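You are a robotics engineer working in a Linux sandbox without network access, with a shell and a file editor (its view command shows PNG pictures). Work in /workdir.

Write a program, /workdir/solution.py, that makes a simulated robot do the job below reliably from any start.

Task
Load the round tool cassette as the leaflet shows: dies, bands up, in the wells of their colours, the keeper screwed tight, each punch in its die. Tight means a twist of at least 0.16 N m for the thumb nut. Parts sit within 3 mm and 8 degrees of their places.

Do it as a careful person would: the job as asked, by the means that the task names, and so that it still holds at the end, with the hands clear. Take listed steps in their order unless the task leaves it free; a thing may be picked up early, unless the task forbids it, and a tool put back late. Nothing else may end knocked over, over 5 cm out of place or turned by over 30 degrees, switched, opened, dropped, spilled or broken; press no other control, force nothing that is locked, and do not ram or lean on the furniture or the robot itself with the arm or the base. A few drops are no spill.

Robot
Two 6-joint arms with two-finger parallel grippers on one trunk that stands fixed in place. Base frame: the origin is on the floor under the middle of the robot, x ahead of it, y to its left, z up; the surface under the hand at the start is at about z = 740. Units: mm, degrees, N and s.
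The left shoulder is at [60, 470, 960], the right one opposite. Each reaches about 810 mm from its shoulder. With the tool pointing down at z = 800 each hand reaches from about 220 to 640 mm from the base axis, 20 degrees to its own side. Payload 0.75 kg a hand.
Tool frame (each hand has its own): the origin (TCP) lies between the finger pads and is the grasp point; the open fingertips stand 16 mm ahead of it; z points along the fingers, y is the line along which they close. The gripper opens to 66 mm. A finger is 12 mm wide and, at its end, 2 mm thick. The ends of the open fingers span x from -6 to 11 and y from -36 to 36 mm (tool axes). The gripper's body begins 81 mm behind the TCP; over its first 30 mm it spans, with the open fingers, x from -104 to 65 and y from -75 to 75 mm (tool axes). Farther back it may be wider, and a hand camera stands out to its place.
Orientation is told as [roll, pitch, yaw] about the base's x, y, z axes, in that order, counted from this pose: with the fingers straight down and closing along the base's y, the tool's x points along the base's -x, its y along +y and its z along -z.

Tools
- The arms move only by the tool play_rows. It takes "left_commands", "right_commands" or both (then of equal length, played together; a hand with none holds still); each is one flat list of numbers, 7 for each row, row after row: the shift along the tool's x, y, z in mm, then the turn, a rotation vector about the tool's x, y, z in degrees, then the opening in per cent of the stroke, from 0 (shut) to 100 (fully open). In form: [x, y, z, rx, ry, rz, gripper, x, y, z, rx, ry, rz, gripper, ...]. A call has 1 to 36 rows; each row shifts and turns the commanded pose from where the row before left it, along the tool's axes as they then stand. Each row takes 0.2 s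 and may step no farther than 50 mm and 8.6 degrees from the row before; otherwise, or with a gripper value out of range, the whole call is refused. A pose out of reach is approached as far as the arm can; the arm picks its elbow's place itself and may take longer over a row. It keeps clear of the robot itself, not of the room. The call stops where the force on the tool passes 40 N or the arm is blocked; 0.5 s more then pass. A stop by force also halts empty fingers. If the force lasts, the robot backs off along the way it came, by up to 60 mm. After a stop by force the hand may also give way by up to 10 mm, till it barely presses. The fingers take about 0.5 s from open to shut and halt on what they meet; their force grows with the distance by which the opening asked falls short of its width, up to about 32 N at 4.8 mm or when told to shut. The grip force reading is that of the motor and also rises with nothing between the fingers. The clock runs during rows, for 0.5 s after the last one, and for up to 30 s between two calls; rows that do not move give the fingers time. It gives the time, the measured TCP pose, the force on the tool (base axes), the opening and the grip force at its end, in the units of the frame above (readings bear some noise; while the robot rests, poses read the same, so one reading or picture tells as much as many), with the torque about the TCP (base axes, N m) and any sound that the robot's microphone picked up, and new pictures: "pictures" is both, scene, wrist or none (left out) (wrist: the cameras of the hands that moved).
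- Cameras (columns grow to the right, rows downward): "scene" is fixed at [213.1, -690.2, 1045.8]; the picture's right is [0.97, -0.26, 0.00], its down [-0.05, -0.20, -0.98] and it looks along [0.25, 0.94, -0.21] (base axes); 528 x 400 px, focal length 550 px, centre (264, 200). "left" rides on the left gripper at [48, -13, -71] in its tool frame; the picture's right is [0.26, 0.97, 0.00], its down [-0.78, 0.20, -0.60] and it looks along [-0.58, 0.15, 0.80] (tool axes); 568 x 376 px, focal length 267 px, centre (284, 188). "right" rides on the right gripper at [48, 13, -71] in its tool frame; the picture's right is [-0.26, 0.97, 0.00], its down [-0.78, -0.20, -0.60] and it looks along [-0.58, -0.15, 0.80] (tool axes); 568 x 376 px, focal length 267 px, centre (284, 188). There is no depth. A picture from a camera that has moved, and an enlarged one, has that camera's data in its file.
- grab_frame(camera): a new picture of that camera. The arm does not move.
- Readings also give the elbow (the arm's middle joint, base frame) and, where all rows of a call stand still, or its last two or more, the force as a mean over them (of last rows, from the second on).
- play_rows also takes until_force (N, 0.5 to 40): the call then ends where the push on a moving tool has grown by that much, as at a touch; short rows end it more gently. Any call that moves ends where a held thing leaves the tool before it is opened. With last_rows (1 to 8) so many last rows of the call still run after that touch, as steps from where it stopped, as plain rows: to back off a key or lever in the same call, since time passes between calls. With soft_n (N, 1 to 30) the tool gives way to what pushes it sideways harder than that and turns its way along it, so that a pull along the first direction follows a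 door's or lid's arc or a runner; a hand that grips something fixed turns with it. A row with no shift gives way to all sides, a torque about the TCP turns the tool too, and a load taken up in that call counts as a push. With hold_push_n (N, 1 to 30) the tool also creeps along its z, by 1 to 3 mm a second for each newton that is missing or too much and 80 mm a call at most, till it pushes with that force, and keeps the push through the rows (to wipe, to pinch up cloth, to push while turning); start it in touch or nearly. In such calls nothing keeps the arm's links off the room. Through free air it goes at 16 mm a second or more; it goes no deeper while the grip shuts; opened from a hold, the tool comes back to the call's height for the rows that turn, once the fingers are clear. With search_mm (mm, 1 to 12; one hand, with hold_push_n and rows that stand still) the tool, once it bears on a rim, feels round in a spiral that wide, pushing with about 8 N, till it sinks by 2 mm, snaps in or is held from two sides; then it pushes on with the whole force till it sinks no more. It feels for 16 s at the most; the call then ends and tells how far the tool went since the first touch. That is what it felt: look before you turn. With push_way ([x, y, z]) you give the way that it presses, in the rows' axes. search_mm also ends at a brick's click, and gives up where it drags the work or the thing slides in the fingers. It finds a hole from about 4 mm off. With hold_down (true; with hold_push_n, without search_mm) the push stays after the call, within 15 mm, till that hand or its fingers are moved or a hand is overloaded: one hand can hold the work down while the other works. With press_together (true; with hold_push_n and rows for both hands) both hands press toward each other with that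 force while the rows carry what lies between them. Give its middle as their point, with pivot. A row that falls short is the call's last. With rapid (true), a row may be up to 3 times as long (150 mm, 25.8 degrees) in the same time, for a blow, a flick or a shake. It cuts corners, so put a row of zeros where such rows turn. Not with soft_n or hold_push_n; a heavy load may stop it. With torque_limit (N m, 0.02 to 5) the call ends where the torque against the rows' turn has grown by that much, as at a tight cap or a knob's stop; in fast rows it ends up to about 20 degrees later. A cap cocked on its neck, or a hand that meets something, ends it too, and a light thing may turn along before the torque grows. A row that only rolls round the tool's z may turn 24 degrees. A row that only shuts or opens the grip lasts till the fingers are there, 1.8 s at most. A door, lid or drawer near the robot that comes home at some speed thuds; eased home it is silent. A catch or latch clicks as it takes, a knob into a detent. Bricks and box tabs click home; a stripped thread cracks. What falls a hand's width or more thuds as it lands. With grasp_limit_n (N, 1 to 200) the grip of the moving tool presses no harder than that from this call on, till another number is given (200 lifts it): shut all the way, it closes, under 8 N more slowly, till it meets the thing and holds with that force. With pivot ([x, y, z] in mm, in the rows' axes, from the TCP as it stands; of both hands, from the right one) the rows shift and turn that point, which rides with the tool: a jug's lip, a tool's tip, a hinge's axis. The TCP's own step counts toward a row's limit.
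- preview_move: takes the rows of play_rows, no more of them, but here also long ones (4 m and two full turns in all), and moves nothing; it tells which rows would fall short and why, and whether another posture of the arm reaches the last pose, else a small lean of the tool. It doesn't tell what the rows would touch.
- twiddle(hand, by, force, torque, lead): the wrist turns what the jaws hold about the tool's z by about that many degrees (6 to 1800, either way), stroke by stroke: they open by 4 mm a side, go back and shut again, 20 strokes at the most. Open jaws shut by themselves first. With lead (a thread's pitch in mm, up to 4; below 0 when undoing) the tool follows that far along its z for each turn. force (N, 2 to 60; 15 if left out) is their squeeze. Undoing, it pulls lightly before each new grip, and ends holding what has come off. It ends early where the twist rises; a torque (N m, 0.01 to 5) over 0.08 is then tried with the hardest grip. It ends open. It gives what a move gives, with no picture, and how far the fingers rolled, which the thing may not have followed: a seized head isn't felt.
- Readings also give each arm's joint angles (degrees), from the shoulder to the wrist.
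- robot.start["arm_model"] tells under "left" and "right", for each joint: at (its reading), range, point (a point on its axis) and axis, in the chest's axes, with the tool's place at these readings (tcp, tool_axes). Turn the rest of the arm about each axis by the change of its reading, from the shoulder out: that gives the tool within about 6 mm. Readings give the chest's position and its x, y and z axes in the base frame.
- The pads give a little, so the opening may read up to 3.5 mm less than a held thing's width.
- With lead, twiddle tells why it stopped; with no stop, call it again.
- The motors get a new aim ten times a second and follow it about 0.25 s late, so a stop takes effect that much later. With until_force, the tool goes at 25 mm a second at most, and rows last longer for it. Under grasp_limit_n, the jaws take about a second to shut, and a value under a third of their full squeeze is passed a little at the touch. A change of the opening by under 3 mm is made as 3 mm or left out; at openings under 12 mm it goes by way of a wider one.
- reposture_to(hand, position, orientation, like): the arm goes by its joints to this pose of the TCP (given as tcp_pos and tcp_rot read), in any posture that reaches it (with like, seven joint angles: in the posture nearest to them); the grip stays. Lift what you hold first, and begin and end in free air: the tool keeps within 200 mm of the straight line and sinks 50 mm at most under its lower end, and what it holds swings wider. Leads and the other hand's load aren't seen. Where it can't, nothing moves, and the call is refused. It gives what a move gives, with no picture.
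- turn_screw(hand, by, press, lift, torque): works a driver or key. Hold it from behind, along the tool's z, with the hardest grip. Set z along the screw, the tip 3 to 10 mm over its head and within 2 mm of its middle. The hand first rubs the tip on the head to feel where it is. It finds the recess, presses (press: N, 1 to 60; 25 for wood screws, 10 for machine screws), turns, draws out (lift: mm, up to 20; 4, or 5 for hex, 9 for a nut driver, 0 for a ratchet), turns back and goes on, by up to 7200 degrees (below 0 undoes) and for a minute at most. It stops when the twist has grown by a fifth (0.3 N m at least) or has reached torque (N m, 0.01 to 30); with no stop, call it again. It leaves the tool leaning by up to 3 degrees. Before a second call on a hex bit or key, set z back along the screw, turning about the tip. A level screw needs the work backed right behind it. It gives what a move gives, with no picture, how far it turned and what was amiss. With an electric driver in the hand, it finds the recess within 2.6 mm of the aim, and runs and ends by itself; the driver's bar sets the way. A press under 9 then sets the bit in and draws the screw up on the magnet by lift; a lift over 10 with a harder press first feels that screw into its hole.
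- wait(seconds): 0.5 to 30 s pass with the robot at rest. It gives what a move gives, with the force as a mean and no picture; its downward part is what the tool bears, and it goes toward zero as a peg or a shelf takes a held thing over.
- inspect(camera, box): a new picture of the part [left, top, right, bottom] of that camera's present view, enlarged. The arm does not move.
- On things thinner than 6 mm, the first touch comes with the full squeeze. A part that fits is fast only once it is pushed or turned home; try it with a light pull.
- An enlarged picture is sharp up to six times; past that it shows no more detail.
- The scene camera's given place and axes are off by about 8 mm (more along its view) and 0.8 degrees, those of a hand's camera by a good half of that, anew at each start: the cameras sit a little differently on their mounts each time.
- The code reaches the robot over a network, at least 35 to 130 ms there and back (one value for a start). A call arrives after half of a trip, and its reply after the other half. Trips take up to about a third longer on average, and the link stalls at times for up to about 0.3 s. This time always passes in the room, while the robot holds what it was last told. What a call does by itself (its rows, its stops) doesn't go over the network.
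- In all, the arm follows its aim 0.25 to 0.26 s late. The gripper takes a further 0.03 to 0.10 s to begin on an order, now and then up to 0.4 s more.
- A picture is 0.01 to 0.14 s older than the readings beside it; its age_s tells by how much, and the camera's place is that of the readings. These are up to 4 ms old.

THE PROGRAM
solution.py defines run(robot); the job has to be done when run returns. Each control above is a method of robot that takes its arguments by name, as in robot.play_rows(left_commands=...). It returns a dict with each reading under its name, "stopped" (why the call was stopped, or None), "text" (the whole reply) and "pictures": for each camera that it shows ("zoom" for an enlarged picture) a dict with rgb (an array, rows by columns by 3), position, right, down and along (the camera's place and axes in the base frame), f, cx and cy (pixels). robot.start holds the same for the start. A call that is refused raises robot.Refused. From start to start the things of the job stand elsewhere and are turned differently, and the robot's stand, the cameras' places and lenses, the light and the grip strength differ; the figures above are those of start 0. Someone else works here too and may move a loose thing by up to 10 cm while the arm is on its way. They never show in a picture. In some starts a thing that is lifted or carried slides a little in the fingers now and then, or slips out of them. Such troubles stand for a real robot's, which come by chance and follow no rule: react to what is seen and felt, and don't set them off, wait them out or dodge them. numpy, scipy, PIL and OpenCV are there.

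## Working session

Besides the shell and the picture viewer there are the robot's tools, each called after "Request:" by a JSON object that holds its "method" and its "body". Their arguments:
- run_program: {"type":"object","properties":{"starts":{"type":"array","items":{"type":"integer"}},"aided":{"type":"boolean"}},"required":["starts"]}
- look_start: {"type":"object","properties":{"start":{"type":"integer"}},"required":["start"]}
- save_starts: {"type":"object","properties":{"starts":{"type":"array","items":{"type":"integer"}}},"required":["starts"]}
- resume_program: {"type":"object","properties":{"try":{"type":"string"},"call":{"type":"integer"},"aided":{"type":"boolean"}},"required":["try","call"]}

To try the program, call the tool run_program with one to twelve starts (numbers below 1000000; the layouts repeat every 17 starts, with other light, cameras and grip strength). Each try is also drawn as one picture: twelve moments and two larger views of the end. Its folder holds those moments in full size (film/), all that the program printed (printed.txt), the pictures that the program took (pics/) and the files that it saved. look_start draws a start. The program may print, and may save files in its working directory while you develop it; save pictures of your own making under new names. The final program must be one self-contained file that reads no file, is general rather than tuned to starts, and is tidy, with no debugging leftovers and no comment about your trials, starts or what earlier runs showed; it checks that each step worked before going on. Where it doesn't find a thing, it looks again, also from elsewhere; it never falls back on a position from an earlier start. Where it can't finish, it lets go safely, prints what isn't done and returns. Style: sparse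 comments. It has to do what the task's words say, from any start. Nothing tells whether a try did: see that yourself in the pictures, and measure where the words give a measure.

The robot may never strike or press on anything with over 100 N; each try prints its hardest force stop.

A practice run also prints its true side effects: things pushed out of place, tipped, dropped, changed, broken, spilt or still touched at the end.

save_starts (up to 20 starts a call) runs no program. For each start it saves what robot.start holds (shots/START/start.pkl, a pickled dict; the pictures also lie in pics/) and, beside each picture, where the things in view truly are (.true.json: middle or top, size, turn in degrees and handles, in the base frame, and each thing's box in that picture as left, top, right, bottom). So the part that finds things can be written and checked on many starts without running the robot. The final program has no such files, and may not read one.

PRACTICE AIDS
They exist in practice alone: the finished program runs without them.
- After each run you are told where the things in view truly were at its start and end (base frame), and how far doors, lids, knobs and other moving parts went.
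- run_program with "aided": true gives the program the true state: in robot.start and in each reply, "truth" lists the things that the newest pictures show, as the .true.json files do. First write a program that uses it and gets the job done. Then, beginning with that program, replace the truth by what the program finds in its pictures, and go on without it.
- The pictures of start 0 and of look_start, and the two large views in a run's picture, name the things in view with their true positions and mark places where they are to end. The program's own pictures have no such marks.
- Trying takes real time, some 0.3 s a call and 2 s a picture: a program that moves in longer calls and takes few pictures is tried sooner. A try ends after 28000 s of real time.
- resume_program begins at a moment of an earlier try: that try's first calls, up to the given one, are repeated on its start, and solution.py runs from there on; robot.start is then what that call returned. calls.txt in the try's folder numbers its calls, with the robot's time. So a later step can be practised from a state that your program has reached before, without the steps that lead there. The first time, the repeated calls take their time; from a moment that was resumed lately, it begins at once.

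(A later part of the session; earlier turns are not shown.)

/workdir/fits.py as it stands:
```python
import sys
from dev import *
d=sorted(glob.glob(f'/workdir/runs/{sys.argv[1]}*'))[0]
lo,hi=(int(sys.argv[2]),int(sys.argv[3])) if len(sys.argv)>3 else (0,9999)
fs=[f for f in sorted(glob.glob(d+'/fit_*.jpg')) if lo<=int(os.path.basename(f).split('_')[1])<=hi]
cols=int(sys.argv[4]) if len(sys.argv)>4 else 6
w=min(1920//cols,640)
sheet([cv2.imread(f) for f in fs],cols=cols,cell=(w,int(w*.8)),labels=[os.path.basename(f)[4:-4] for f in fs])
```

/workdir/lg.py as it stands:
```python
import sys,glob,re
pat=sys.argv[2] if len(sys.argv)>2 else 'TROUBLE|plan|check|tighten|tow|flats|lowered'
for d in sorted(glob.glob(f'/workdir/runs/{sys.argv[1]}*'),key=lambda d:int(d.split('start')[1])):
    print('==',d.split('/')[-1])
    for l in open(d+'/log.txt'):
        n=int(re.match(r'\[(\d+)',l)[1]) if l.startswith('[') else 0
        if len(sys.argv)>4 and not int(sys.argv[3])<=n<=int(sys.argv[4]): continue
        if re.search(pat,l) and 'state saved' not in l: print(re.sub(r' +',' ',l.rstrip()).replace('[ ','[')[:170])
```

Request:
{"method": "run_program", "body": {"starts": [2009,321,332,356,357,358,359,361,362,363,364,365], "aided": true}}

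```text
start 2009: the program ran to its end; ended at 735 s after 526 calls; force stops 0; side effects: none; picture: runs/056_start2009/film.png
truly, at the start (base frame, mm): cassette base middle [484.0, 333.0, 769.0], turned 0.0 degrees; red upsetting die middle [301.0, 233.0, 753.0], turned -171.0 degrees; red upsetting punch middle [505.0, -184.0, 771.0], turned 100.0 degrees; yellow hexagon die middle [336.0, 141.0, 753.0], turned 47.0 degrees; yellow hexagon punch middle [426.0, 191.0, 771.0], turned -128.0 degrees; blue piercing die middle [486.0, 127.0, 753.0], turned -72.0 degrees; blue piercing punch middle [422.0, -117.0, 771.0], turned -150.0 degrees; keeper disc middle [452.0, 5.0, 748.0], turned -75.0 degrees; thumb nut middle [559.0, 148.0, 748.0], turned 147.0 degrees; carbide segment middle [395.0, -287.0, 754.0], turned 110.0 degrees; carbide segment middle [460.0, -287.0, 754.0], turned -110.0 degrees; punch stand middle [560.0, -35.0, 752.0], turned -90.0 degrees; carbide segment middle [395.0, -345.0, 754.0], turned -10.0 degrees
truly, at the end (base frame, mm): cassette base middle [482.0, 333.0, 769.0], turned -2.0 degrees; red upsetting die middle [483.0, 365.0, 759.0], turned 163.0 degrees; red upsetting punch middle [340.0, 14.0, 771.0], turned 120.0 degrees; yellow hexagon die middle [453.0, 317.0, 759.0], turned 87.0 degrees; yellow hexagon punch middle [453.0, 318.0, 787.0], turned -93.0 degrees; blue piercing die middle [510.0, 315.0, 759.0], turned -87.0 degrees; blue piercing punch middle [422.0, -117.0, 771.0], turned -150.0 degrees; keeper disc middle [482.0, 333.0, 780.0], turned -2.0 degrees; thumb nut middle [482.0, 333.0, 797.0], turned -62.0 degrees; carbide segment middle [395.0, -345.0, 754.0], turned -10.0 degrees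; flanged casing middle [465.0, -470.0, 757.0], turned -90.0 degrees; carbide segment middle [395.0, -287.0, 754.0], turned 110.0 degrees; carbide segment middle [460.0, -345.0, 754.0], turned 10.0 degrees; clamp ring middle [465.0, -595.0, 748.0], turned -70.0 degrees; carbide segment middle [525.0, -345.0, 754.0], turned 175.0 degrees
The wrist reads a twist of 0.33 N m at the nut.
Not done: red punch, blue punch

start 321: the program ran to its end; ended at 616 s after 429 calls; force stops 0; side effects: none; picture: runs/056_start321/film.png
truly, at the start (base frame, mm): cassette base middle [370.0, 24.0, 769.0], turned 180.0 degrees; red upsetting die middle [290.0, 220.0, 753.0], turned -17.0 degrees; red upsetting punch middle [580.0, -121.0, 771.0], turned 52.0 degrees; yellow hexagon die middle [516.0, 46.0, 753.0], turned -30.0 degrees; yellow hexagon punch middle [525.0, -16.0, 771.0], turned 1.0 degrees; blue piercing die middle [516.0, 284.0, 753.0], turned -103.0 degrees; blue piercing punch middle [344.0, -99.0, 771.0], turned 70.0 degrees; keeper disc middle [383.0, -251.0, 748.0], turned 128.0 degrees; thumb nut middle [577.0, -178.0, 748.0], turned -46.0 degrees; punch stand middle [510.0, -135.0, 752.0], turned -90.0 degrees; carbide segment middle [410.0, -387.0, 754.0], turned -110.0 degrees; carbide segment middle [345.0, -387.0, 754.0], turned 110.0 degrees; carbide segment middle [475.0, -387.0, 754.0], turned 40.0 degrees; carbide segment middle [410.0, -445.0, 754.0], turned 10.0 degrees; carbide segment middle [345.0, -445.0, 754.0], turned -10.0 degrees; carbide segment middle [475.0, -445.0, 754.0], turned 175.0 degrees
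truly, at the end (base frame, mm): cassette base middle [368.0, 19.0, 769.0], turned 177.0 degrees; red upsetting die middle [367.0, -14.0, 759.0], turned -22.0 degrees; red upsetting punch middle [367.0, -14.0, 787.0], turned 65.0 degrees; yellow hexagon die middle [398.0, 34.0, 759.0], turned -88.0 degrees; yellow hexagon punch middle [398.0, 34.0, 787.0], turned 35.0 degrees; blue piercing die middle [341.0, 36.0, 759.0], turned -114.0 degrees; blue piercing punch middle [341.0, 36.0, 787.0], turned 100.0 degrees; keeper disc middle [369.0, 19.0, 780.0], turned 177.0 degrees; thumb nut middle [368.0, 19.0, 797.0], turned -141.0 degrees; carbide segment middle [345.0, -445.0, 754.0], turned -10.0 degrees; carbide segment middle [345.0, -387.0, 754.0], turned 110.0 degrees; carbide segment middle [410.0, -445.0, 754.0], turned 10.0 degrees; carbide segment middle [410.0, -387.0, 754.0], turned -110.0 degrees; flanged casing middle [415.0, -570.0, 757.0], turned -90.0 degrees; carbide segment middle [475.0, -445.0, 754.0], turned 175.0 degrees; carbide segment middle [475.0, -387.0, 754.0], turned 40.0 degrees
left hand: stopped in row 7 (left hand): the held thing left the tool; the commanded pose is now the measured one
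The wrist reads a twist of 0.33 N m at the nut.
right hand: stopped in row 5 (right hand): the held thing left the tool; the commanded pose is now the measured one
The cassette is loaded.

start 332: the program ran to its end; ended at 552 s after 353 calls; force stops 0; side effects: none; picture: runs/056_start332/film.png
truly, at the start (base frame, mm): cassette base middle [350.0, -37.0, 769.0], turned 36.0 degrees; red upsetting die middle [511.0, 141.0, 753.0], turned 86.0 degrees; red upsetting punch middle [572.0, -12.0, 771.0], turned -165.0 degrees; yellow hexagon die middle [576.0, 137.0, 753.0], turned 60.0 degrees; yellow hexagon punch middle [450.0, 149.0, 771.0], turned 113.0 degrees; blue piercing die middle [516.0, 10.0, 753.0], turned 107.0 degrees; blue piercing punch middle [459.0, 47.0, 771.0], turned 166.0 degrees; keeper disc middle [311.0, -214.0, 748.0], turned -103.0 degrees; thumb nut middle [511.0, -345.0, 748.0], turned 149.0 degrees; punch stand middle [510.0, -185.0, 752.0], turned -90.0 degrees; carbide segment middle [345.0, -437.0, 754.0], turned 110.0 degrees; carbide segment middle [410.0, -437.0, 754.0], turned -110.0 degrees
truly, at the end (base frame, mm): cassette base middle [342.0, -49.0, 769.0], turned 26.0 degrees; red upsetting die middle [327.0, -19.0, 759.0], turned 75.0 degrees; red upsetting punch middle [327.0, -19.0, 787.0], turned -102.0 degrees; yellow hexagon die middle [324.0, -76.0, 759.0], turned -4.0 degrees; yellow hexagon punch middle [324.0, -76.0, 787.0], turned 116.0 degrees; blue piercing die middle [375.0, -51.0, 759.0], turned 129.0 degrees; blue piercing punch middle [375.0, -51.0, 787.0], turned -177.0 degrees; keeper disc middle [342.0, -49.0, 780.0], turned -94.0 degrees; thumb nut middle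 [342.0, -49.0, 797.0], turned 134.0 degrees; carbide segment middle [345.0, -437.0, 754.0], turned 110.0 degrees; carbide segment middle [345.0, -495.0, 754.0], turned -10.0 degrees; carbide segment middle [410.0, -437.0, 754.0], turned -110.0 degrees; carbide segment middle [410.0, -495.0, 754.0], turned 10.0 degrees; carbide segment middle [475.0, -437.0, 754.0], turned 40.0 degrees; carbide segment middle [475.0, -495.0, 754.0], turned 175.0 degrees; flanged casing middle [415.0, -620.0, 757.0], turned -90.0 degrees
The wrist reads a twist of 0.31 N m at the nut.
The cassette is loaded.

start 356: the program ran to its end; ended at 536 s after 348 calls; force stops 0; side effects: none; picture: runs/056_start356/film.png
truly, at the start (base frame, mm): cassette base middle [361.0, 120.0, 769.0], turned 127.0 degrees; red upsetting die middle [512.0, 88.0, 753.0], turned -78.0 degrees; red upsetting punch middle [378.0, -91.0, 771.0], turned -13.0 degrees; yellow hexagon die middle [301.0, 264.0, 753.0], turned -73.0 degrees; yellow hexagon punch middle [527.0, -226.0, 771.0], turned -14.0 degrees; blue piercing die middle [486.0, 280.0, 753.0], turned 0.0 degrees; blue piercing punch middle [618.0, -88.0, 771.0], turned 4.0 degrees; keeper disc middle [615.0, 65.0, 748.0], turned 80.0 degrees; thumb nut middle [408.0, -1.0, 748.0], turned 136.0 degrees; carbide segment middle [395.0, -337.0, 754.0], turned 110.0 degrees; carbide segment middle [460.0, -337.0, 754.0], turned -110.0 degrees; carbide segment middle [395.0, -395.0, 754.0], turned -10.0 degrees; punch stand middle [560.0, -85.0, 752.0], turned -90.0 degrees; carbide segment middle [525.0, -337.0, 754.0], turned 40.0 degrees; carbide segment middle [525.0, -395.0, 754.0], turned 175.0 degrees
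truly, at the end (base frame, mm): cassette base middle [360.0, 121.0, 769.0], turned 127.0 degrees; red upsetting die middle [334.0, 101.0, 759.0], turned -37.0 degrees; red upsetting punch middle [334.0, 101.0, 787.0], turned -26.0 degrees; yellow hexagon die middle [391.0, 108.0, 759.0], turned -78.0 degrees; yellow hexagon punch middle [391.0, 108.0, 787.0], turned 44.0 degrees; blue piercing punch middle [356.0, 154.0, 787.0], turned 26.0 degrees; keeper disc middle [360.0, 121.0, 780.0], turned 128.0 degrees; thumb nut middle [360.0, 121.0, 797.0], turned 143.0 degrees; carbide segment middle [395.0, -395.0, 754.0], turned -10.0 degrees; carbide segment middle [395.0, -337.0, 754.0], turned 110.0 degrees; carbide segment middle [460.0, -395.0, 754.0], turned 10.0 degrees; flanged casing middle [465.0, -520.0, 757.0], turned -90.0 degrees; carbide segment middle [460.0, -337.0, 754.0], turned -110.0 degrees; carbide segment middle [525.0, -395.0, 754.0], turned 175.0 degrees; carbide segment middle [525.0, -337.0, 754.0], turned 40.0 degrees; clamp ring middle [465.0, -645.0, 748.0], turned -70.0 degrees
The wrist reads a twist of 0.32 N m at the nut.
The cassette is loaded.

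start 357: the program ran to its end; ended at 469 s after 306 calls; force stops 0; side effects: none; picture: runs/056_start357/film.png
truly, at the start (base frame, mm): cassette base middle [383.0, 162.0, 769.0], turned -79.0 degrees; red upsetting die middle [601.0, 350.0, 753.0], turned -82.0 degrees; red upsetting punch middle [398.0, 34.0, 771.0], turned -154.0 degrees; yellow hexagon die middle [434.0, 295.0, 753.0], turned 125.0 degrees; yellow hexagon punch middle [566.0, 153.0, 771.0], turned -117.0 degrees; blue piercing die middle [502.0, 150.0, 753.0], turned -172.0 degrees; blue piercing punch middle [492.0, -163.0, 771.0], turned 17.0 degrees; keeper disc middle [351.0, -77.0, 748.0], turned -176.0 degrees; thumb nut middle [580.0, -153.0, 748.0], turned 156.0 degrees; punch stand middle [510.0, -35.0, 752.0], turned -90.0 degrees; carbide segment middle [345.0, -287.0, 754.0], turned 110.0 degrees; carbide segment middle [410.0, -287.0, 754.0], turned -110.0 degrees; leaflet middle [755.0, 74.0, 873.0], turned -89.0 degrees; carbide segment middle [345.0, -345.0, 754.0], turned -10.0 degrees; carbide segment middle [475.0, -287.0, 754.0], turned 40.0 degrees; carbide segment middle [410.0, -345.0, 754.0], turned 10.0 degrees
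truly, at the end (base frame, mm): cassette base middle [383.0, 163.0, 769.0], turned -79.0 degrees; red upsetting die middle [415.0, 169.0, 759.0], turned 34.0 degrees; red upsetting punch middle [415.0, 169.0, 787.0], turned -134.0 degrees; yellow hexagon die middle [361.0, 187.0, 759.0], turned 131.0 degrees; yellow hexagon punch middle [361.0, 187.0, 787.0], turned -109.0 degrees; blue piercing die middle [372.0, 131.0, 759.0], turned 144.0 degrees; blue piercing punch middle [372.0, 131.0, 787.0], turned 76.0 degrees; keeper disc middle [383.0, 162.0, 780.0], turned 161.0 degrees; thumb nut middle [383.0, 163.0, 797.0], turned 124.0 degrees; carbide segment middle [345.0, -345.0, 754.0], turned -10.0 degrees; flanged casing middle [415.0, -470.0, 757.0], turned -90.0 degrees; carbide segment middle [345.0, -287.0, 754.0], turned 110.0 degrees; carbide segment middle [410.0, -345.0, 754.0], turned 10.0 degrees; clamp ring middle [415.0, -595.0, 748.0], turned -70.0 degrees; carbide segment middle [475.0, -345.0, 754.0], turned 175.0 degrees
The wrist reads a twist of 0.31 N m at the nut.
The cassette is loaded.

start 358: the program ran to its end; ended at 475 s after 301 calls; force stops 0; side effects: none; picture: runs/056_start358/film.png
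truly, at the start (base frame, mm): cassette base middle [362.0, 151.0, 769.0], turned -62.0 degrees; red upsetting die middle [466.0, 304.0, 753.0], turned -140.0 degrees; red upsetting punch middle [452.0, -100.0, 771.0], turned 144.0 degrees; yellow hexagon die middle [441.0, -35.0, 753.0], turned 95.0 degrees; yellow hexagon punch middle [535.0, 178.0, 771.0], turned -87.0 degrees; blue piercing die middle [370.0, 398.0, 753.0], turned 166.0 degrees; blue piercing punch middle [529.0, 111.0, 771.0], turned 139.0 degrees; keeper disc middle [318.0, -23.0, 748.0], turned -80.0 degrees; thumb nut middle [302.0, -129.0, 748.0], turned -54.0 degrees; carbide segment middle [345.0, -287.0, 754.0], turned 110.0 degrees; carbide segment middle [410.0, -287.0, 754.0], turned -110.0 degrees; punch stand middle [510.0, -35.0, 752.0], turned -90.0 degrees; carbide segment middle [475.0, -287.0, 754.0], turned 40.0 degrees; carbide segment middle [345.0, -345.0, 754.0], turned -10.0 degrees; carbide segment middle [410.0, -345.0, 754.0], turned 10.0 degrees; carbide segment middle [475.0, -345.0, 754.0], turned 175.0 degrees
truly, at the end (base frame, mm): cassette base middle [356.0, 155.0, 769.0], turned -65.0 degrees; red upsetting die middle [386.0, 168.0, 759.0], turned -129.0 degrees; red upsetting punch middle [385.0, 168.0, 787.0], turned -141.0 degrees; yellow hexagon die middle [329.0, 174.0, 759.0], turned 145.0 degrees; yellow hexagon punch middle [329.0, 173.0, 787.0], turned -95.0 degrees; blue piercing die middle [353.0, 122.0, 759.0], turned 115.0 degrees; blue piercing punch middle [353.0, 122.0, 787.0], turned 119.0 degrees; keeper disc middle [356.0, 155.0, 780.0], turned -65.0 degrees; thumb nut middle [356.0, 155.0, 797.0], turned -29.0 degrees; carbide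 segment middle [345.0, -345.0, 754.0], turned -10.0 degrees; flanged casing middle [415.0, -470.0, 757.0], turned -90.0 degrees; carbide segment middle [345.0, -287.0, 754.0], turned 110.0 degrees; carbide segment middle [410.0, -345.0, 754.0], turned 10.0 degrees; carbide segment middle [410.0, -287.0, 754.0], turned -110.0 degrees; clamp ring middle [415.0, -595.0, 748.0], turned -70.0 degrees; carbide segment middle [475.0, -345.0, 754.0], turned 175.0 degrees
The wrist reads a twist of 0.32 N m at the nut.
The cassette is loaded.

start 359: the program ran to its end; ended at 467 s after 333 calls; force stops 0; side effects: none; picture: runs/056_start359/film.png
truly, at the start (base frame, mm): cassette base middle [433.0, 126.0, 769.0], turned -88.0 degrees; red upsetting die middle [314.0, 355.0, 753.0], turned -156.0 degrees; red upsetting punch middle [528.0, 73.0, 771.0], turned 80.0 degrees; yellow hexagon die middle [341.0, 248.0, 753.0], turned -161.0 degrees; yellow hexagon punch middle [280.0, -133.0, 771.0], turned -111.0 degrees; blue piercing die middle [402.0, 300.0, 753.0], turned 161.0 degrees; blue piercing punch middle [380.0, -129.0, 771.0], turned -80.0 degrees; keeper disc middle [379.0, -26.0, 748.0], turned -86.0 degrees; thumb nut middle [482.0, 248.0, 748.0], turned 150.0 degrees; carbide segment middle [345.0, -287.0, 754.0], turned 110.0 degrees; carbide segment middle [410.0, -287.0, 754.0], turned -110.0 degrees; punch stand middle [510.0, -35.0, 752.0], turned -90.0 degrees; carbide segment middle [475.0, -287.0, 754.0], turned 40.0 degrees; carbide segment middle [345.0, -345.0, 754.0], turned -10.0 degrees; carbide segment middle [410.0, -345.0, 754.0], turned 10.0 degrees; carbide segment middle [475.0, -345.0, 754.0], turned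 175.0 degrees
truly, at the end (base frame, mm): cassette base middle [432.0, 128.0, 769.0], turned -89.0 degrees; red upsetting die middle [465.0, 128.0, 759.0], turned -148.0 degrees; red upsetting punch middle [465.0, 128.0, 787.0], turned 88.0 degrees; yellow hexagon die middle [415.0, 156.0, 759.0], turned -179.0 degrees; yellow hexagon punch middle [415.0, 156.0, 787.0], turned -59.0 degrees; blue piercing die middle [416.0, 99.0, 759.0], turned 96.0 degrees; blue piercing punch middle [416.0, 99.0, 787.0], turned 22.0 degrees; keeper disc middle [432.0, 128.0, 780.0], turned -90.0 degrees; thumb nut middle [432.0, 128.0, 797.0], turned 158.0 degrees; carbide segment middle [345.0, -345.0, 754.0], turned -10.0 degrees; flanged casing middle [415.0, -470.0, 757.0], turned -90.0 degrees; carbide segment middle [410.0, -345.0, 754.0], turned 10.0 degrees; carbide segment middle [345.0, -287.0, 754.0], turned 110.0 degrees; carbide segment middle [410.0, -287.0, 754.0], turned -110.0 degrees; clamp ring middle [415.0, -595.0, 748.0], turned -70.0 degrees; carbide segment middle [475.0, -345.0, 754.0], turned 175.0 degrees
The wrist reads a twist of 0.33 N m at the nut.
The cassette is loaded.

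start 361: the program ran to its end; ended at 561 s after 372 calls; force stops 0; side effects: none; picture: runs/056_start361/film.png
truly, at the start (base frame, mm): cassette base middle [401.0, 104.0, 769.0], turned -89.0 degrees; red upsetting die middle [529.0, 75.0, 753.0], turned -174.0 degrees; red upsetting punch middle [448.0, -17.0, 771.0], turned 141.0 degrees; yellow hexagon die middle [283.0, 75.0, 753.0], turned 157.0 degrees; yellow hexagon punch middle [518.0, -137.0, 771.0], turned 41.0 degrees; blue piercing die middle [479.0, 358.0, 753.0], turned 135.0 degrees; blue piercing punch middle [548.0, 246.0, 771.0], turned 57.0 degrees; keeper disc middle [356.0, -49.0, 748.0], turned 87.0 degrees; thumb nut middle [334.0, 247.0, 748.0], turned 169.0 degrees; punch stand middle [510.0, -35.0, 752.0], turned -90.0 degrees; carbide segment middle [345.0, -287.0, 754.0], turned 110.0 degrees; carbide segment middle [410.0, -287.0, 754.0], turned -110.0 degrees; carbide segment middle [475.0, -287.0, 754.0], turned 40.0 degrees; carbide segment middle [345.0, -345.0, 754.0], turned -10.0 degrees; carbide segment middle [410.0, -345.0, 754.0], turned 10.0 degrees; carbide segment middle [475.0, -345.0, 754.0], turned 175.0 degrees
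truly, at the end (base frame, mm): cassette base middle [400.0, 104.0, 769.0], turned -90.0 degrees; red upsetting die middle [434.0, 104.0, 759.0], turned -147.0 degrees; red upsetting punch middle [434.0, 104.0, 787.0], turned 166.0 degrees; yellow hexagon die middle [384.0, 132.0, 759.0], turned -180.0 degrees; yellow hexagon punch middle [384.0, 132.0, 787.0], turned 61.0 degrees; blue piercing die middle [384.0, 76.0, 759.0], turned 73.0 degrees; blue piercing punch middle [384.0, 76.0, 787.0], turned 115.0 degrees; keeper disc middle [401.0, 104.0, 780.0], turned 151.0 degrees; thumb nut middle [400.0, 104.0, 797.0], turned 163.0 degrees; carbide segment middle [345.0, -345.0, 754.0], turned -10.0 degrees; flanged casing middle [415.0, -470.0, 757.0], turned -90.0 degrees; carbide segment middle [410.0, -345.0, 754.0], turned 10.0 degrees; carbide segment middle [345.0, -287.0, 754.0], turned 110.0 degrees; carbide segment middle [410.0, -287.0, 754.0], turned -110.0 degrees; clamp ring middle [415.0, -595.0, 748.0], turned -70.0 degrees; carbide segment middle [475.0, -345.0, 754.0], turned 175.0 degrees
left hand: stopped in row 5 (left hand): the held thing left the tool; the commanded pose is now the measured one
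The wrist reads a twist of 0.31 N m at the nut.
The cassette is loaded.

start 362: the program ran to its end; ended at 707 s after 491 calls; force stops 0; side effects: none; picture: runs/056_start362/film.png
truly, at the start (base frame, mm): cassette base middle [490.0, 58.0, 769.0], turned -91.0 degrees; red upsetting die middle [403.0, 274.0, 753.0], turned -59.0 degrees; red upsetting punch middle [535.0, -35.0, 771.0], turned 68.0 degrees; yellow hexagon die middle [547.0, 220.0, 753.0], turned 98.0 degrees; yellow hexagon punch middle [635.0, -66.0, 749.0], turned 135.0 degrees; blue piercing die middle [321.0, 139.0, 753.0], turned -144.0 degrees; blue piercing punch middle [527.0, 151.0, 771.0], turned -65.0 degrees; keeper disc middle [366.0, -212.0, 748.0], turned 141.0 degrees; thumb nut middle [333.0, 24.0, 748.0], turned 5.0 degrees; punch stand middle [601.0, -167.0, 752.0], turned -75.0 degrees; carbide segment middle [395.0, -387.0, 754.0], turned 110.0 degrees; carbide segment middle [460.0, -387.0, 754.0], turned -110.0 degrees; carbide segment middle [525.0, -387.0, 754.0], turned 40.0 degrees; carbide segment middle [395.0, -445.0, 754.0], turned -10.0 degrees; carbide segment middle [460.0, -445.0, 754.0], turned 10.0 degrees
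truly, at the end (base frame, mm): cassette base middle [471.0, 74.0, 769.0], turned -95.0 degrees; red upsetting die middle [504.0, 71.0, 759.0], turned -11.0 degrees; red upsetting punch middle [504.0, 71.0, 787.0], turned 91.0 degrees; yellow hexagon die middle [457.0, 104.0, 759.0], turned 115.0 degrees; yellow hexagon punch middle [457.0, 105.0, 787.0], turned 175.0 degrees; blue piercing die middle [453.0, 47.0, 759.0], turned -164.0 degrees; blue piercing punch middle [453.0, 47.0, 787.0], turned -117.0 degrees; keeper disc middle [471.0, 74.0, 780.0], turned 145.0 degrees; thumb nut middle [471.0, 74.0, 797.0], turned 31.0 degrees; carbide segment middle [395.0, -445.0, 754.0], turned -10.0 degrees; carbide segment middle [395.0, -387.0, 754.0], turned 110.0 degrees; carbide segment middle [460.0, -445.0, 754.0], turned 10.0 degrees; carbide segment middle [460.0, -387.0, 754.0], turned -110.0 degrees; flanged casing middle [465.0, -570.0, 757.0], turned -90.0 degrees; carbide segment middle [525.0, -445.0, 754.0], turned 175.0 degrees; carbide segment middle [525.0, -387.0, 754.0], turned 40.0 degrees
The wrist reads a twist of 0.28 N m at the nut.
The cassette is loaded.

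start 363: the program ran to its end; ended at 533 s after 349 calls; force stops 0; side effects: none; picture: runs/056_start363/film.png
truly, at the start (base frame, mm): cassette base middle [475.0, 77.0, 769.0], turned -89.0 degrees; red upsetting die middle [576.0, 152.0, 753.0], turned -85.0 degrees; red upsetting punch middle [553.0, 214.0, 771.0], turned -132.0 degrees; yellow hexagon die middle [293.0, 303.0, 753.0], turned -5.0 degrees; yellow hexagon punch middle [405.0, 181.0, 771.0], turned -20.0 degrees; blue piercing die middle [576.0, 73.0, 753.0], turned -169.0 degrees; blue piercing punch middle [446.0, -205.0, 771.0], turned 115.0 degrees; keeper disc middle [405.0, -76.0, 748.0], turned -89.0 degrees; thumb nut middle [319.0, 15.0, 748.0], turned 143.0 degrees; carbide segment middle [395.0, -337.0, 754.0], turned 110.0 degrees; punch stand middle [560.0, -85.0, 752.0], turned -90.0 degrees
truly, at the end (base frame, mm): cassette base middle [470.0, 82.0, 769.0], turned -90.0 degrees; red upsetting die middle [503.0, 82.0, 759.0], turned -45.0 degrees; red upsetting punch middle [503.0, 82.0, 787.0], turned -107.0 degrees; yellow hexagon die middle [454.0, 111.0, 759.0], turned 0.0 degrees; yellow hexagon punch middle [453.0, 111.0, 787.0], turned 0.0 degrees; blue piercing die middle [454.0, 54.0, 759.0], turned -117.0 degrees; blue piercing punch middle [453.0, 54.0, 787.0], turned -177.0 degrees; keeper disc middle [470.0, 83.0, 780.0], turned -90.0 degrees; thumb nut middle [470.0, 82.0, 797.0], turned -164.0 degrees; carbide segment middle [395.0, -395.0, 754.0], turned -10.0 degrees; carbide segment middle [395.0, -337.0, 754.0], turned 110.0 degrees; carbide segment middle [460.0, -395.0, 754.0], turned 10.0 degrees; flanged casing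 middle [465.0, -520.0, 757.0], turned -90.0 degrees; carbide segment middle [460.0, -337.0, 754.0], turned -110.0 degrees; carbide segment middle [525.0, -395.0, 754.0], turned 175.0 degrees; carbide segment middle [525.0, -337.0, 754.0], turned 40.0 degrees
The wrist reads a twist of 0.32 N m at the nut.
The cassette is loaded.

start 364: the program ran to its end; ended at 497 s after 350 calls; force stops 0; side effects: none; picture: runs/056_start364/film.png
truly, at the start (base frame, mm): cassette base middle [378.0, 126.0, 769.0], turned -100.0 degrees; red upsetting die middle [318.0, 356.0, 753.0], turned -41.0 degrees; red upsetting punch middle [530.0, 166.0, 771.0], turned 178.0 degrees; yellow hexagon die middle [396.0, 297.0, 753.0], turned -2.0 degrees; yellow hexagon punch middle [531.0, 113.0, 771.0], turned -125.0 degrees; blue piercing die middle [503.0, 328.0, 753.0], turned -164.0 degrees; blue piercing punch middle [257.0, -130.0, 771.0], turned -76.0 degrees; keeper disc middle [392.0, -38.0, 748.0], turned -1.0 degrees; thumb nut middle [286.0, -7.0, 748.0], turned -115.0 degrees; punch stand middle [510.0, -35.0, 752.0], turned -90.0 degrees; carbide segment middle [345.0, -287.0, 754.0], turned 110.0 degrees; carbide segment middle [410.0, -287.0, 754.0], turned -110.0 degrees; carbide segment middle [345.0, -345.0, 754.0], turned -10.0 degrees; carbide segment middle [475.0, -287.0, 754.0], turned 40.0 degrees; carbide segment middle [410.0, -345.0, 754.0], turned 10.0 degrees; carbide segment middle [475.0, -345.0, 754.0], turned 175.0 degrees
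truly, at the end (base frame, mm): cassette base middle [379.0, 126.0, 769.0], turned -101.0 degrees; red upsetting die middle [411.0, 119.0, 759.0], turned -51.0 degrees; red upsetting punch middle [411.0, 119.0, 787.0], turned -170.0 degrees; yellow hexagon die middle [368.0, 157.0, 759.0], turned -11.0 degrees; yellow hexagon punch middle [368.0, 157.0, 787.0], turned -131.0 degrees; blue piercing die middle [357.0, 101.0, 759.0], turned 149.0 degrees; blue piercing punch middle [357.0, 102.0, 787.0], turned -159.0 degrees; keeper disc middle [379.0, 125.0, 780.0], turned 17.0 degrees; thumb nut middle [379.0, 126.0, 797.0], turned -94.0 degrees; carbide segment middle [345.0, -345.0, 754.0], turned -10.0 degrees; flanged casing middle [415.0, -470.0, 757.0], turned -90.0 degrees; carbide segment middle [410.0, -345.0, 754.0], turned 10.0 degrees; carbide segment middle [345.0, -287.0, 754.0], turned 110.0 degrees; carbide segment middle [410.0, -287.0, 754.0], turned -110.0 degrees; clamp ring middle [415.0, -595.0, 748.0], turned -70.0 degrees; carbide segment middle [475.0, -345.0, 754.0], turned 175.0 degrees
The wrist reads a twist of 0.29 N m at the nut.
The cassette is loaded.

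start 365: the program ran to its end; ended at 673 s after 430 calls; force stops 0; side effects: none; picture: runs/056_start365/film.png
truly, at the start (base frame, mm): cassette base middle [383.0, 29.0, 769.0], turned 94.0 degrees; red upsetting die middle [511.0, 175.0, 753.0], turned -127.0 degrees; red upsetting punch middle [423.0, 154.0, 771.0], turned 45.0 degrees; yellow hexagon die middle [519.0, 271.0, 753.0], turned 125.0 degrees; yellow hexagon punch middle [587.0, -174.0, 771.0], turned -79.0 degrees; blue piercing die middle [349.0, 282.0, 753.0], turned 101.0 degrees; blue piercing punch middle [595.0, -216.0, 771.0], turned -73.0 degrees; keeper disc middle [353.0, -140.0, 748.0], turned -177.0 degrees; thumb nut middle [257.0, -57.0, 748.0], turned -54.0 degrees; carbide segment middle [345.0, -337.0, 754.0], turned 110.0 degrees; carbide segment middle [410.0, -337.0, 754.0], turned -110.0 degrees; carbide segment middle [475.0, -337.0, 754.0], turned 40.0 degrees; carbide segment middle [345.0, -395.0, 754.0], turned -10.0 degrees; carbide segment middle [410.0, -395.0, 754.0], turned 10.0 degrees; punch stand middle [510.0, -85.0, 752.0], turned -90.0 degrees; flanged casing middle [415.0, -520.0, 757.0], turned -90.0 degrees
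truly, at the end (base frame, mm): cassette base middle [378.0, 35.0, 769.0], turned 90.0 degrees; red upsetting die middle [345.0, 35.0, 759.0], turned -127.0 degrees; red upsetting punch middle [345.0, 35.0, 787.0], turned 53.0 degrees; yellow hexagon die middle [394.0, 6.0, 759.0], turned 120.0 degrees; yellow hexagon punch middle [394.0, 6.0, 787.0], turned 0.0 degrees; blue piercing die middle [395.0, 63.0, 759.0], turned 39.0 degrees; blue piercing punch middle [395.0, 63.0, 787.0], turned 179.0 degrees; keeper disc middle [378.0, 35.0, 780.0], turned -151.0 degrees; thumb nut middle [378.0, 35.0, 797.0], turned -113.0 degrees; carbide segment middle [345.0, -395.0, 754.0], turned -10.0 degrees; carbide segment middle [345.0, -337.0, 754.0], turned 110.0 degrees; carbide segment middle [410.0, -395.0, 754.0], turned 10.0 degrees; flanged casing middle [415.0, -520.0, 757.0], turned -90.0 degrees; carbide segment middle [410.0, -337.0, 754.0], turned -110.0 degrees; carbide segment middle [475.0, -395.0, 754.0], turned 175.0 degrees; carbide segment middle [475.0, -337.0, 754.0], turned 40.0 degrees
left hand: stopped in row 3 (left hand): the held thing left the tool; the commanded pose is now the measured one
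the red die is not where it was
The wrist reads a twist of 0.34 N m at the nut.
right hand: stopped in row 5 (right hand): the held thing left the tool; the commanded pose is now the measured one
right hand: stopped in row 5 (right hand): the held thing left the tool; the commanded pose is now the measured one
The cassette is loaded.
```

```bash
cd /workdir; python3 lg.py 056_start2009 'put|plan|TROUBLE|lower|held|down|judge|fit base' 270 420 | cut -c1-190 | head -90; grep -h "lower ends\|stirred" runs/056*/log.txt | sed 's/.*\] \(lower ends [A-Za-z]*\|stirred [0-9.]*\).*/\1/' | sort | uniq -c
```

```text
== 056_start2009
[270 427s] down [1.73 0.09 1.35 -0.14 -0.27 -0.17]
[274 431s] plan red punch left cost 0.2 lean 0 yaw -60 open 40.0 rest None
[284 449s] held red punch 0.68 [-0.55 -0.36 -0.23 -0.56 0.61 -0.01] gap 17.0
[284 449s] TRUTH red punch [338.0, 12.0, 812.0] 109.0 1 | believed held 0 [0. 0. 31.] 0
[284 449s] put 0.1 11.0
[286 453s] fit base 0 0.69 miss [1.26 -0.3 1.43 0.31 -0.38 -0.04] surprise 2.7
[287 453s] held red punch 0.71 [0.07 0.19 -0.11 0.21 -0.03 -0.03] gap 17.0
[287 453s] put 0.1 11.0
[289 456s] fit base 0 0.71 miss [0.08 -0.1 -0.32 -0.7 -0.28 -0.65] surprise 3.6
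[290 456s] held red punch 0.71 [-0.15 0.05 0.39 -0.09 0.04 -0.03] gap 17.0
[298 467s] lowered 8.0 [3.24 -1.86 15.4 ] [4.4, -1.0, 18.1]
[300 473s] lowered 8.0 [0.06 -0.82 8.36] [3.6, -1.9, 4.2]
[300 473s] lower ends True 8.4
[301 475s] lowered -5.0 [-0.26 -0.98 -0.12] [-8.1, 3.2, 12.7]
[301 475s] lower ends True -0.1
[305 479s] fit base 0 0.63 miss [-0.17 0.2 -0.09 0.53 0.18 -0.53] surprise 3.3
[305 479s] judge red punch [-0.61 0.79 4.4 -0.75 -0.2 -0. ] False
[305 479s] plan red punch left cost 0.3 lean 1 yaw -53 open 40.0 rest None
[307 482s] fit base 0 0.68 miss [-0.02 -0.22 0.91 -0.02 -0.14 0.19] surprise 1.9
[308 482s] judge red punch [-0.66 1.22 5.02 -0.37 0.05 -0. ] False
[310 485s] fit base 0 0.69 miss [0.04 0.08 0.08 -0.22 -0.03 -0.19] surprise 1.3
[311 485s] judge red punch [-0.5 0.44 2.47 -0.79 -0.12 -0.03] True
[315 491s] held red punch 0.72 [0.36 0.07 -0.35 -0.55 -0.66 -0.03] gap 17.0
[315 491s] TRUTH red punch [482.0, 365.0, 853.0] 116.0 1 | believed held 0 [0. 0. 31.] 0
[315 491s] put 0.1 11.0
[317 493s] fit base 0 0.68 miss [-0.11 0.26 0.59 0.16 -0.21 0.07] surprise 1.6
[318 493s] held red punch 0.74 [0.07 -0.01 0.01 0.01 -0.08 -0.02] gap 17.0
[318 493s] put 0.1 11.0
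[320 495s] fit base 0 0.7 miss [0.29 -0.09 -0.25 -0.47 -0.19 -0.47] surprise 2.7
[321 495s] held red punch 0.73 [-0.16 0.06 0.63 -0.16 0.01 -0.01] gap 17.0
[327 504s] lowered 8.0 [0.05 -0.48 7.3 ] [3.3, -0.2, 5.2]
[327 504s] lower ends True 7.3
[328 506s] lowered -5.0 [1.02 -0.59 0.06] [2.7, 0.2, 16.6]
[328 506s] lower ends True 0.1
[332 510s] fit base 0 0.66 miss [-0. -0.09 0.13 -0.03 -0.08 0.26] surprise 1.1
[332 510s] judge red punch [0.02 0.51 4.27 -0.27 -0.28 -0. ] False
[332 510s] plan red punch left cost 0.3 lean 0 yaw -53 open 40.0 rest None
[334 514s] fit base 0 0.69 miss [-0.03 0.02 0.64 0.04 -0.06 0.17] surprise 1.1
[335 514s] judge red punch [-0.1 0.46 5.67 -0.41 -0.31 -0. ] False
[337 516s] fit base 0 0.7 miss [0.13 0.04 -0.17 -0.15 0.05 -0.08] surprise 1.1
[338 516s] judge red punch [-0.1 0.31 3. -0.44 -0.31 -0.03] False
[342 522s] held red punch 0.7 [0.73 -0.54 -2.59 0.3 -0.61 -0. ] gap 17.0
[342 522s] TRUTH red punch [483.0, 367.0, 852.0] 116.0 0 | believed held 0 [0. 0. 31.] 0
[342 522s] put 0.1 11.0
[344 524s] fit base 0 0.66 miss [-0. -0.05 0.58 0.09 -0.2 0.16] surprise 1.5
[345 524s] held red punch 0.69 [0.16 -0.1 -0.73 0.16 0.01 0. ] gap 17.0
[345 524s] put 0.1 11.0
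[347 527s] fit base 0 0.68 miss [-0.16 0.27 0.01 0.56 -0.1 -0.05] surprise 2.7
[348 527s] held red punch 0.77 [-0.11 0.01 0.17 -0.07 0.06 -0.07] gap 17.0
[350 530s] lowered 8.0 [0.22 -0.26 9.18] [1.3, -1.2, 3.6]
[350 530s] lower ends True 9.2
[351 532s] lowered -5.0 [1.16 -0.93 -0.04] [0.1, -0.5, 15.6]
[351 532s] lower ends True -0.0
[355 536s] fit base 0 0.63 miss [-0.31 -0.02 0.35 0.05 0.09 0.01] surprise 1.2
[355 536s] judge red punch [0.35 0.43 4.97 -0.55 -1.2 0. ] False
[355 536s] plan red punch left cost 0.4 lean 1 yaw -53 open 40.0 rest None
[357 539s] fit base 0 0.68 miss [-0.05 -0.04 0.28 -0.01 -0.08 0.24] surprise 1.0
[358 539s] judge red punch [0.21 0.57 6.26 -0.67 -1.09 0. ] False
[360 542s] fit base 0 0.71 miss [0.11 0.08 -0.28 -0.18 0.02 -0.25] surprise 1.5
[361 542s] judge red punch [0.3 0.09 2.81 -0.73 -1. -0.15] False
[365 548s] held red punch 0.69 [-0.68 -0.73 -2.65 -0.23 0.81 -0. ] gap 17.0
[365 548s] TRUTH red punch [483.0, 364.0, 851.0] 126.0 1 | believed held 0 [0. 0. 31.] 0
[365 548s] put 0.1 11.0
[367 550s] fit base 0 0.67 miss [-0.07 0.15 0.02 0.28 -0.19 0.1 ] surprise 1.9
[368 550s] held red punch 0.68 [0.14 -0.15 -0.61 0.09 -0.05 0. ] gap 17.0
[368 550s] put 0.1 11.0
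[370 552s] fit base 0 0.7 miss [0.07 0.11 0.21 0.47 -0.13 0.06] surprise 2.4
[371 552s] held red punch 0.74 [-0.03 0.1 0.43 -0.07 -0.03 -0.04] gap 17.0
[375 558s] lowered 8.0 [-0.39 -0.31 7.84] [2.5, -0.5, 4.9]
[375 558s] lower ends True 7.8
[376 560s] lowered -5.0 [0.14 -0.53 0.13] [0.8, -0.2, 15.4]
[376 560s] lower ends True 0.1
[380 564s] fit base 0 0.65 miss [-0.03 0.1 0.02 0.36 0.01 -0.02] surprise 1.9
[380 564s] judge red punch [-0.01 0.3 4.51 -1.01 -0.29 0.08] False
[380 564s] plan red punch left cost 0.3 lean 1 yaw -53 open 40.0 rest None
[382 567s] fit base 0 0.7 miss [-0.13 -0.21 0.31 -0.03 0.01 0.22] surprise 1.4
[383 567s] judge red punch [0.15 0.35 6.21 -1.26 -0.19 0.09] False
[385 570s] fit base 0 0.71 miss [0.16 0.06 -0.23 -0.26 0.04 -0.3 ] surprise 1.9
[386 570s] judge red punch [-0.15 0.07 2.3 -1. 0.06 -0.18] True
[392 578s] held red punch 0.69 [0.08 -0.24 0.87 -1.13 -0.16 -0. ] gap 17.0
[392 578s] TRUTH red punch [482.0, 366.0, 853.0] 136.0 1 | believed held 0 [0. 0. 31.] 0
[392 578s] put 0.1 11.0
[394 580s] fit base 0 0.69 miss [-0.17 0.07 0.17 0.23 -0.17 0. ] surprise 1.7
[395 580s] held red punch 0.7 [0.04 -0.05 -0.28 0.05 -0.02 -0.01] gap 17.0
[395 580s] put 0.1 11.0
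[397 582s] fit base 0 0.69 miss [0.29 0.15 -0.45 -0.11 -0.12 -0.44] surprise 2.4
[398 582s] held red punch 0.75 [-0.08 0.07 0.43 -0.1 0.06 -0.01] gap 17.0
[400 586s] lowered 8.0 [-0.17 -0.3 7.33] [2.5, -0.6, 4.3]
[400 586s] lower ends True 7.3
    182 lower ends True
     21 stirred 1.2
      1 stirred 2.4
```

```bash
cd /workdir && python3 fits.py 056_start2009 326 338 3; grep -h "judge .* punch" runs/056*/log.txt runs/043*/log.txt | sed 's/.*judge//' | tr -d '[]' | awk '{printf "%s:%s ", substr($1,1,1), $5}'; echo; grep -h "judge .* die\|judge keeper\|judge nut" runs/056*/log.txt runs/043*/log.txt | sed 's/.*judge//; s/ die//' | tr -d '[]' | awk '{printf "%s:%s ", substr($1,1,1), $4}'
```

```text
y:3.42 y:1.93 r:4.4 r:5.02 r:2.47 r:4.27 r:5.67 r:3. r:4.97 r:6.26 r:2.81 r:4.51 r:6.21 r:2.3 r:5.24 r:5.87 r:2.45 r:4.05 r:5.84 r:1.68 r:3.9 r:5.73 r:2.51 r:4.44 r:6.24 r:2.5 r:4.63 r:6.34 r:2.78 y:0.24 r:0.31 b:0.66 y:0.14 r:-0.67 b:0.04 y:0.93 r:-0.19 b:0.01 y:0.1 r:0.15 b:0.2 y:0.78 r:0.21 b:-0.25 y:1.32 r:0.6 b:0.87 y:1.22 r:0.11 b:-0.11 y:1.33 r:1.08 b:-0.26 y:2.83 y:1.71 r:1.09 b:0.44 y:1.31 r:0.82 b:0.93 y:0.2 r:0.92 b:0.03 y:0.34 r:0.28 b:-0.67 y:0.04 r:0.15 b:0.31 y:0.69 r:0.25 b:-0. y:0.74 r:0.34 b:0.31 y:2.37 r:3.17 r:4.17 r:1.61 r:2.65 r:4.44 r:1.43 r:3.25 r:4.45 r:1.58 r:3.47 r:5.14 r:1.55 r:1.21 b:-0.06 y:1.79 r:0.26 b:0.08 y:2.91 y:2.7 y:1.73 y:2.58 y:2.7 y:1.42 y:3.21 y:2.72 y:1.48 y:3. y:3.44 y:1.34 y:2.59 y:2.36 r:0.43 b:-0.38 y:1.8 r:0.33 b:0.9 y:0.59 r:-0.06 b:35.25 b:0.04 y:0.21 r:1.27 b:-1.08 y:0.22 r:-0.28 b:-0.09 y:0.12 r:1.31 b:-0.52 
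r:-0.08 y:0.19 b:0.9 k:-0.2 n:-0.07 r:-0.33 y:0.08 b:-0.51 k:-0.51 n:0.02 r:-0.33 y:0.03 b:0.3 k:-0.58 n:-0.54 r:-0.42 y:0.83 b:-0.22 k:-0.07 n:0.01 r:0.25 y:-0.01 b:0.12 k:-0.37 n:-0.49 r:0.72 y:0.2 b:0.79 k:-0.72 n:-0.31 r:-0.11 y:-0.25 b:0.2 k:-0.41 n:0.25 r:0.1 y:-0.11 b:-0.09 k:-0.2 n:0.22 r:-0.05 y:-0.15 b:0.12 k:-0.39 k:-0.29 n:0.51 r:-0.23 y:-0.37 b:0.89 k:-0.45 n:0.03 r:0.89 y:-0.61 b:-0.3 k:-0.72 n:-0.18 r:0.28 y:0.88 b:-0. k:-0.15 n:-0.39 r:-0.12 y:0.31 b:-0.3 k:-0.71 n:0.19 r:-0.04 y:-0.01 b:0.18 k:-0.75 n:1.59 r:-0. y:-0.34 b:5.19 b:5.22 b:4.97 b:0.6 k:-0.46 n:-0.27 r:0.33 y:-0.27 b:-0.31 k:-0.48 n:-0.28 r:-0.51 y:0.39 b:0.44 k:-0.23 n:0.16 r:0.42 y:-0.04 b:0.01 k:-0.16 n:0.2 r:-0.25 y:0.22 b:1.36 k:-0.69 k:-0.54 n:-0.29 r:-0.03 y:-0.41 b:-0.2 k:-0.56 n:-0.39 r:0.21 y:0.13 b:-0.21 k:-0.59 n:-0.06 r:0.11 y:0.03 b:-0.09 k:-0.24 n:-0.22 r:-0.19 y:-0.24 b:-0.2 k:-0.36 n:-0.24 r:-0.01 y:-0.04 b:-0.26 n:-0.38 
```

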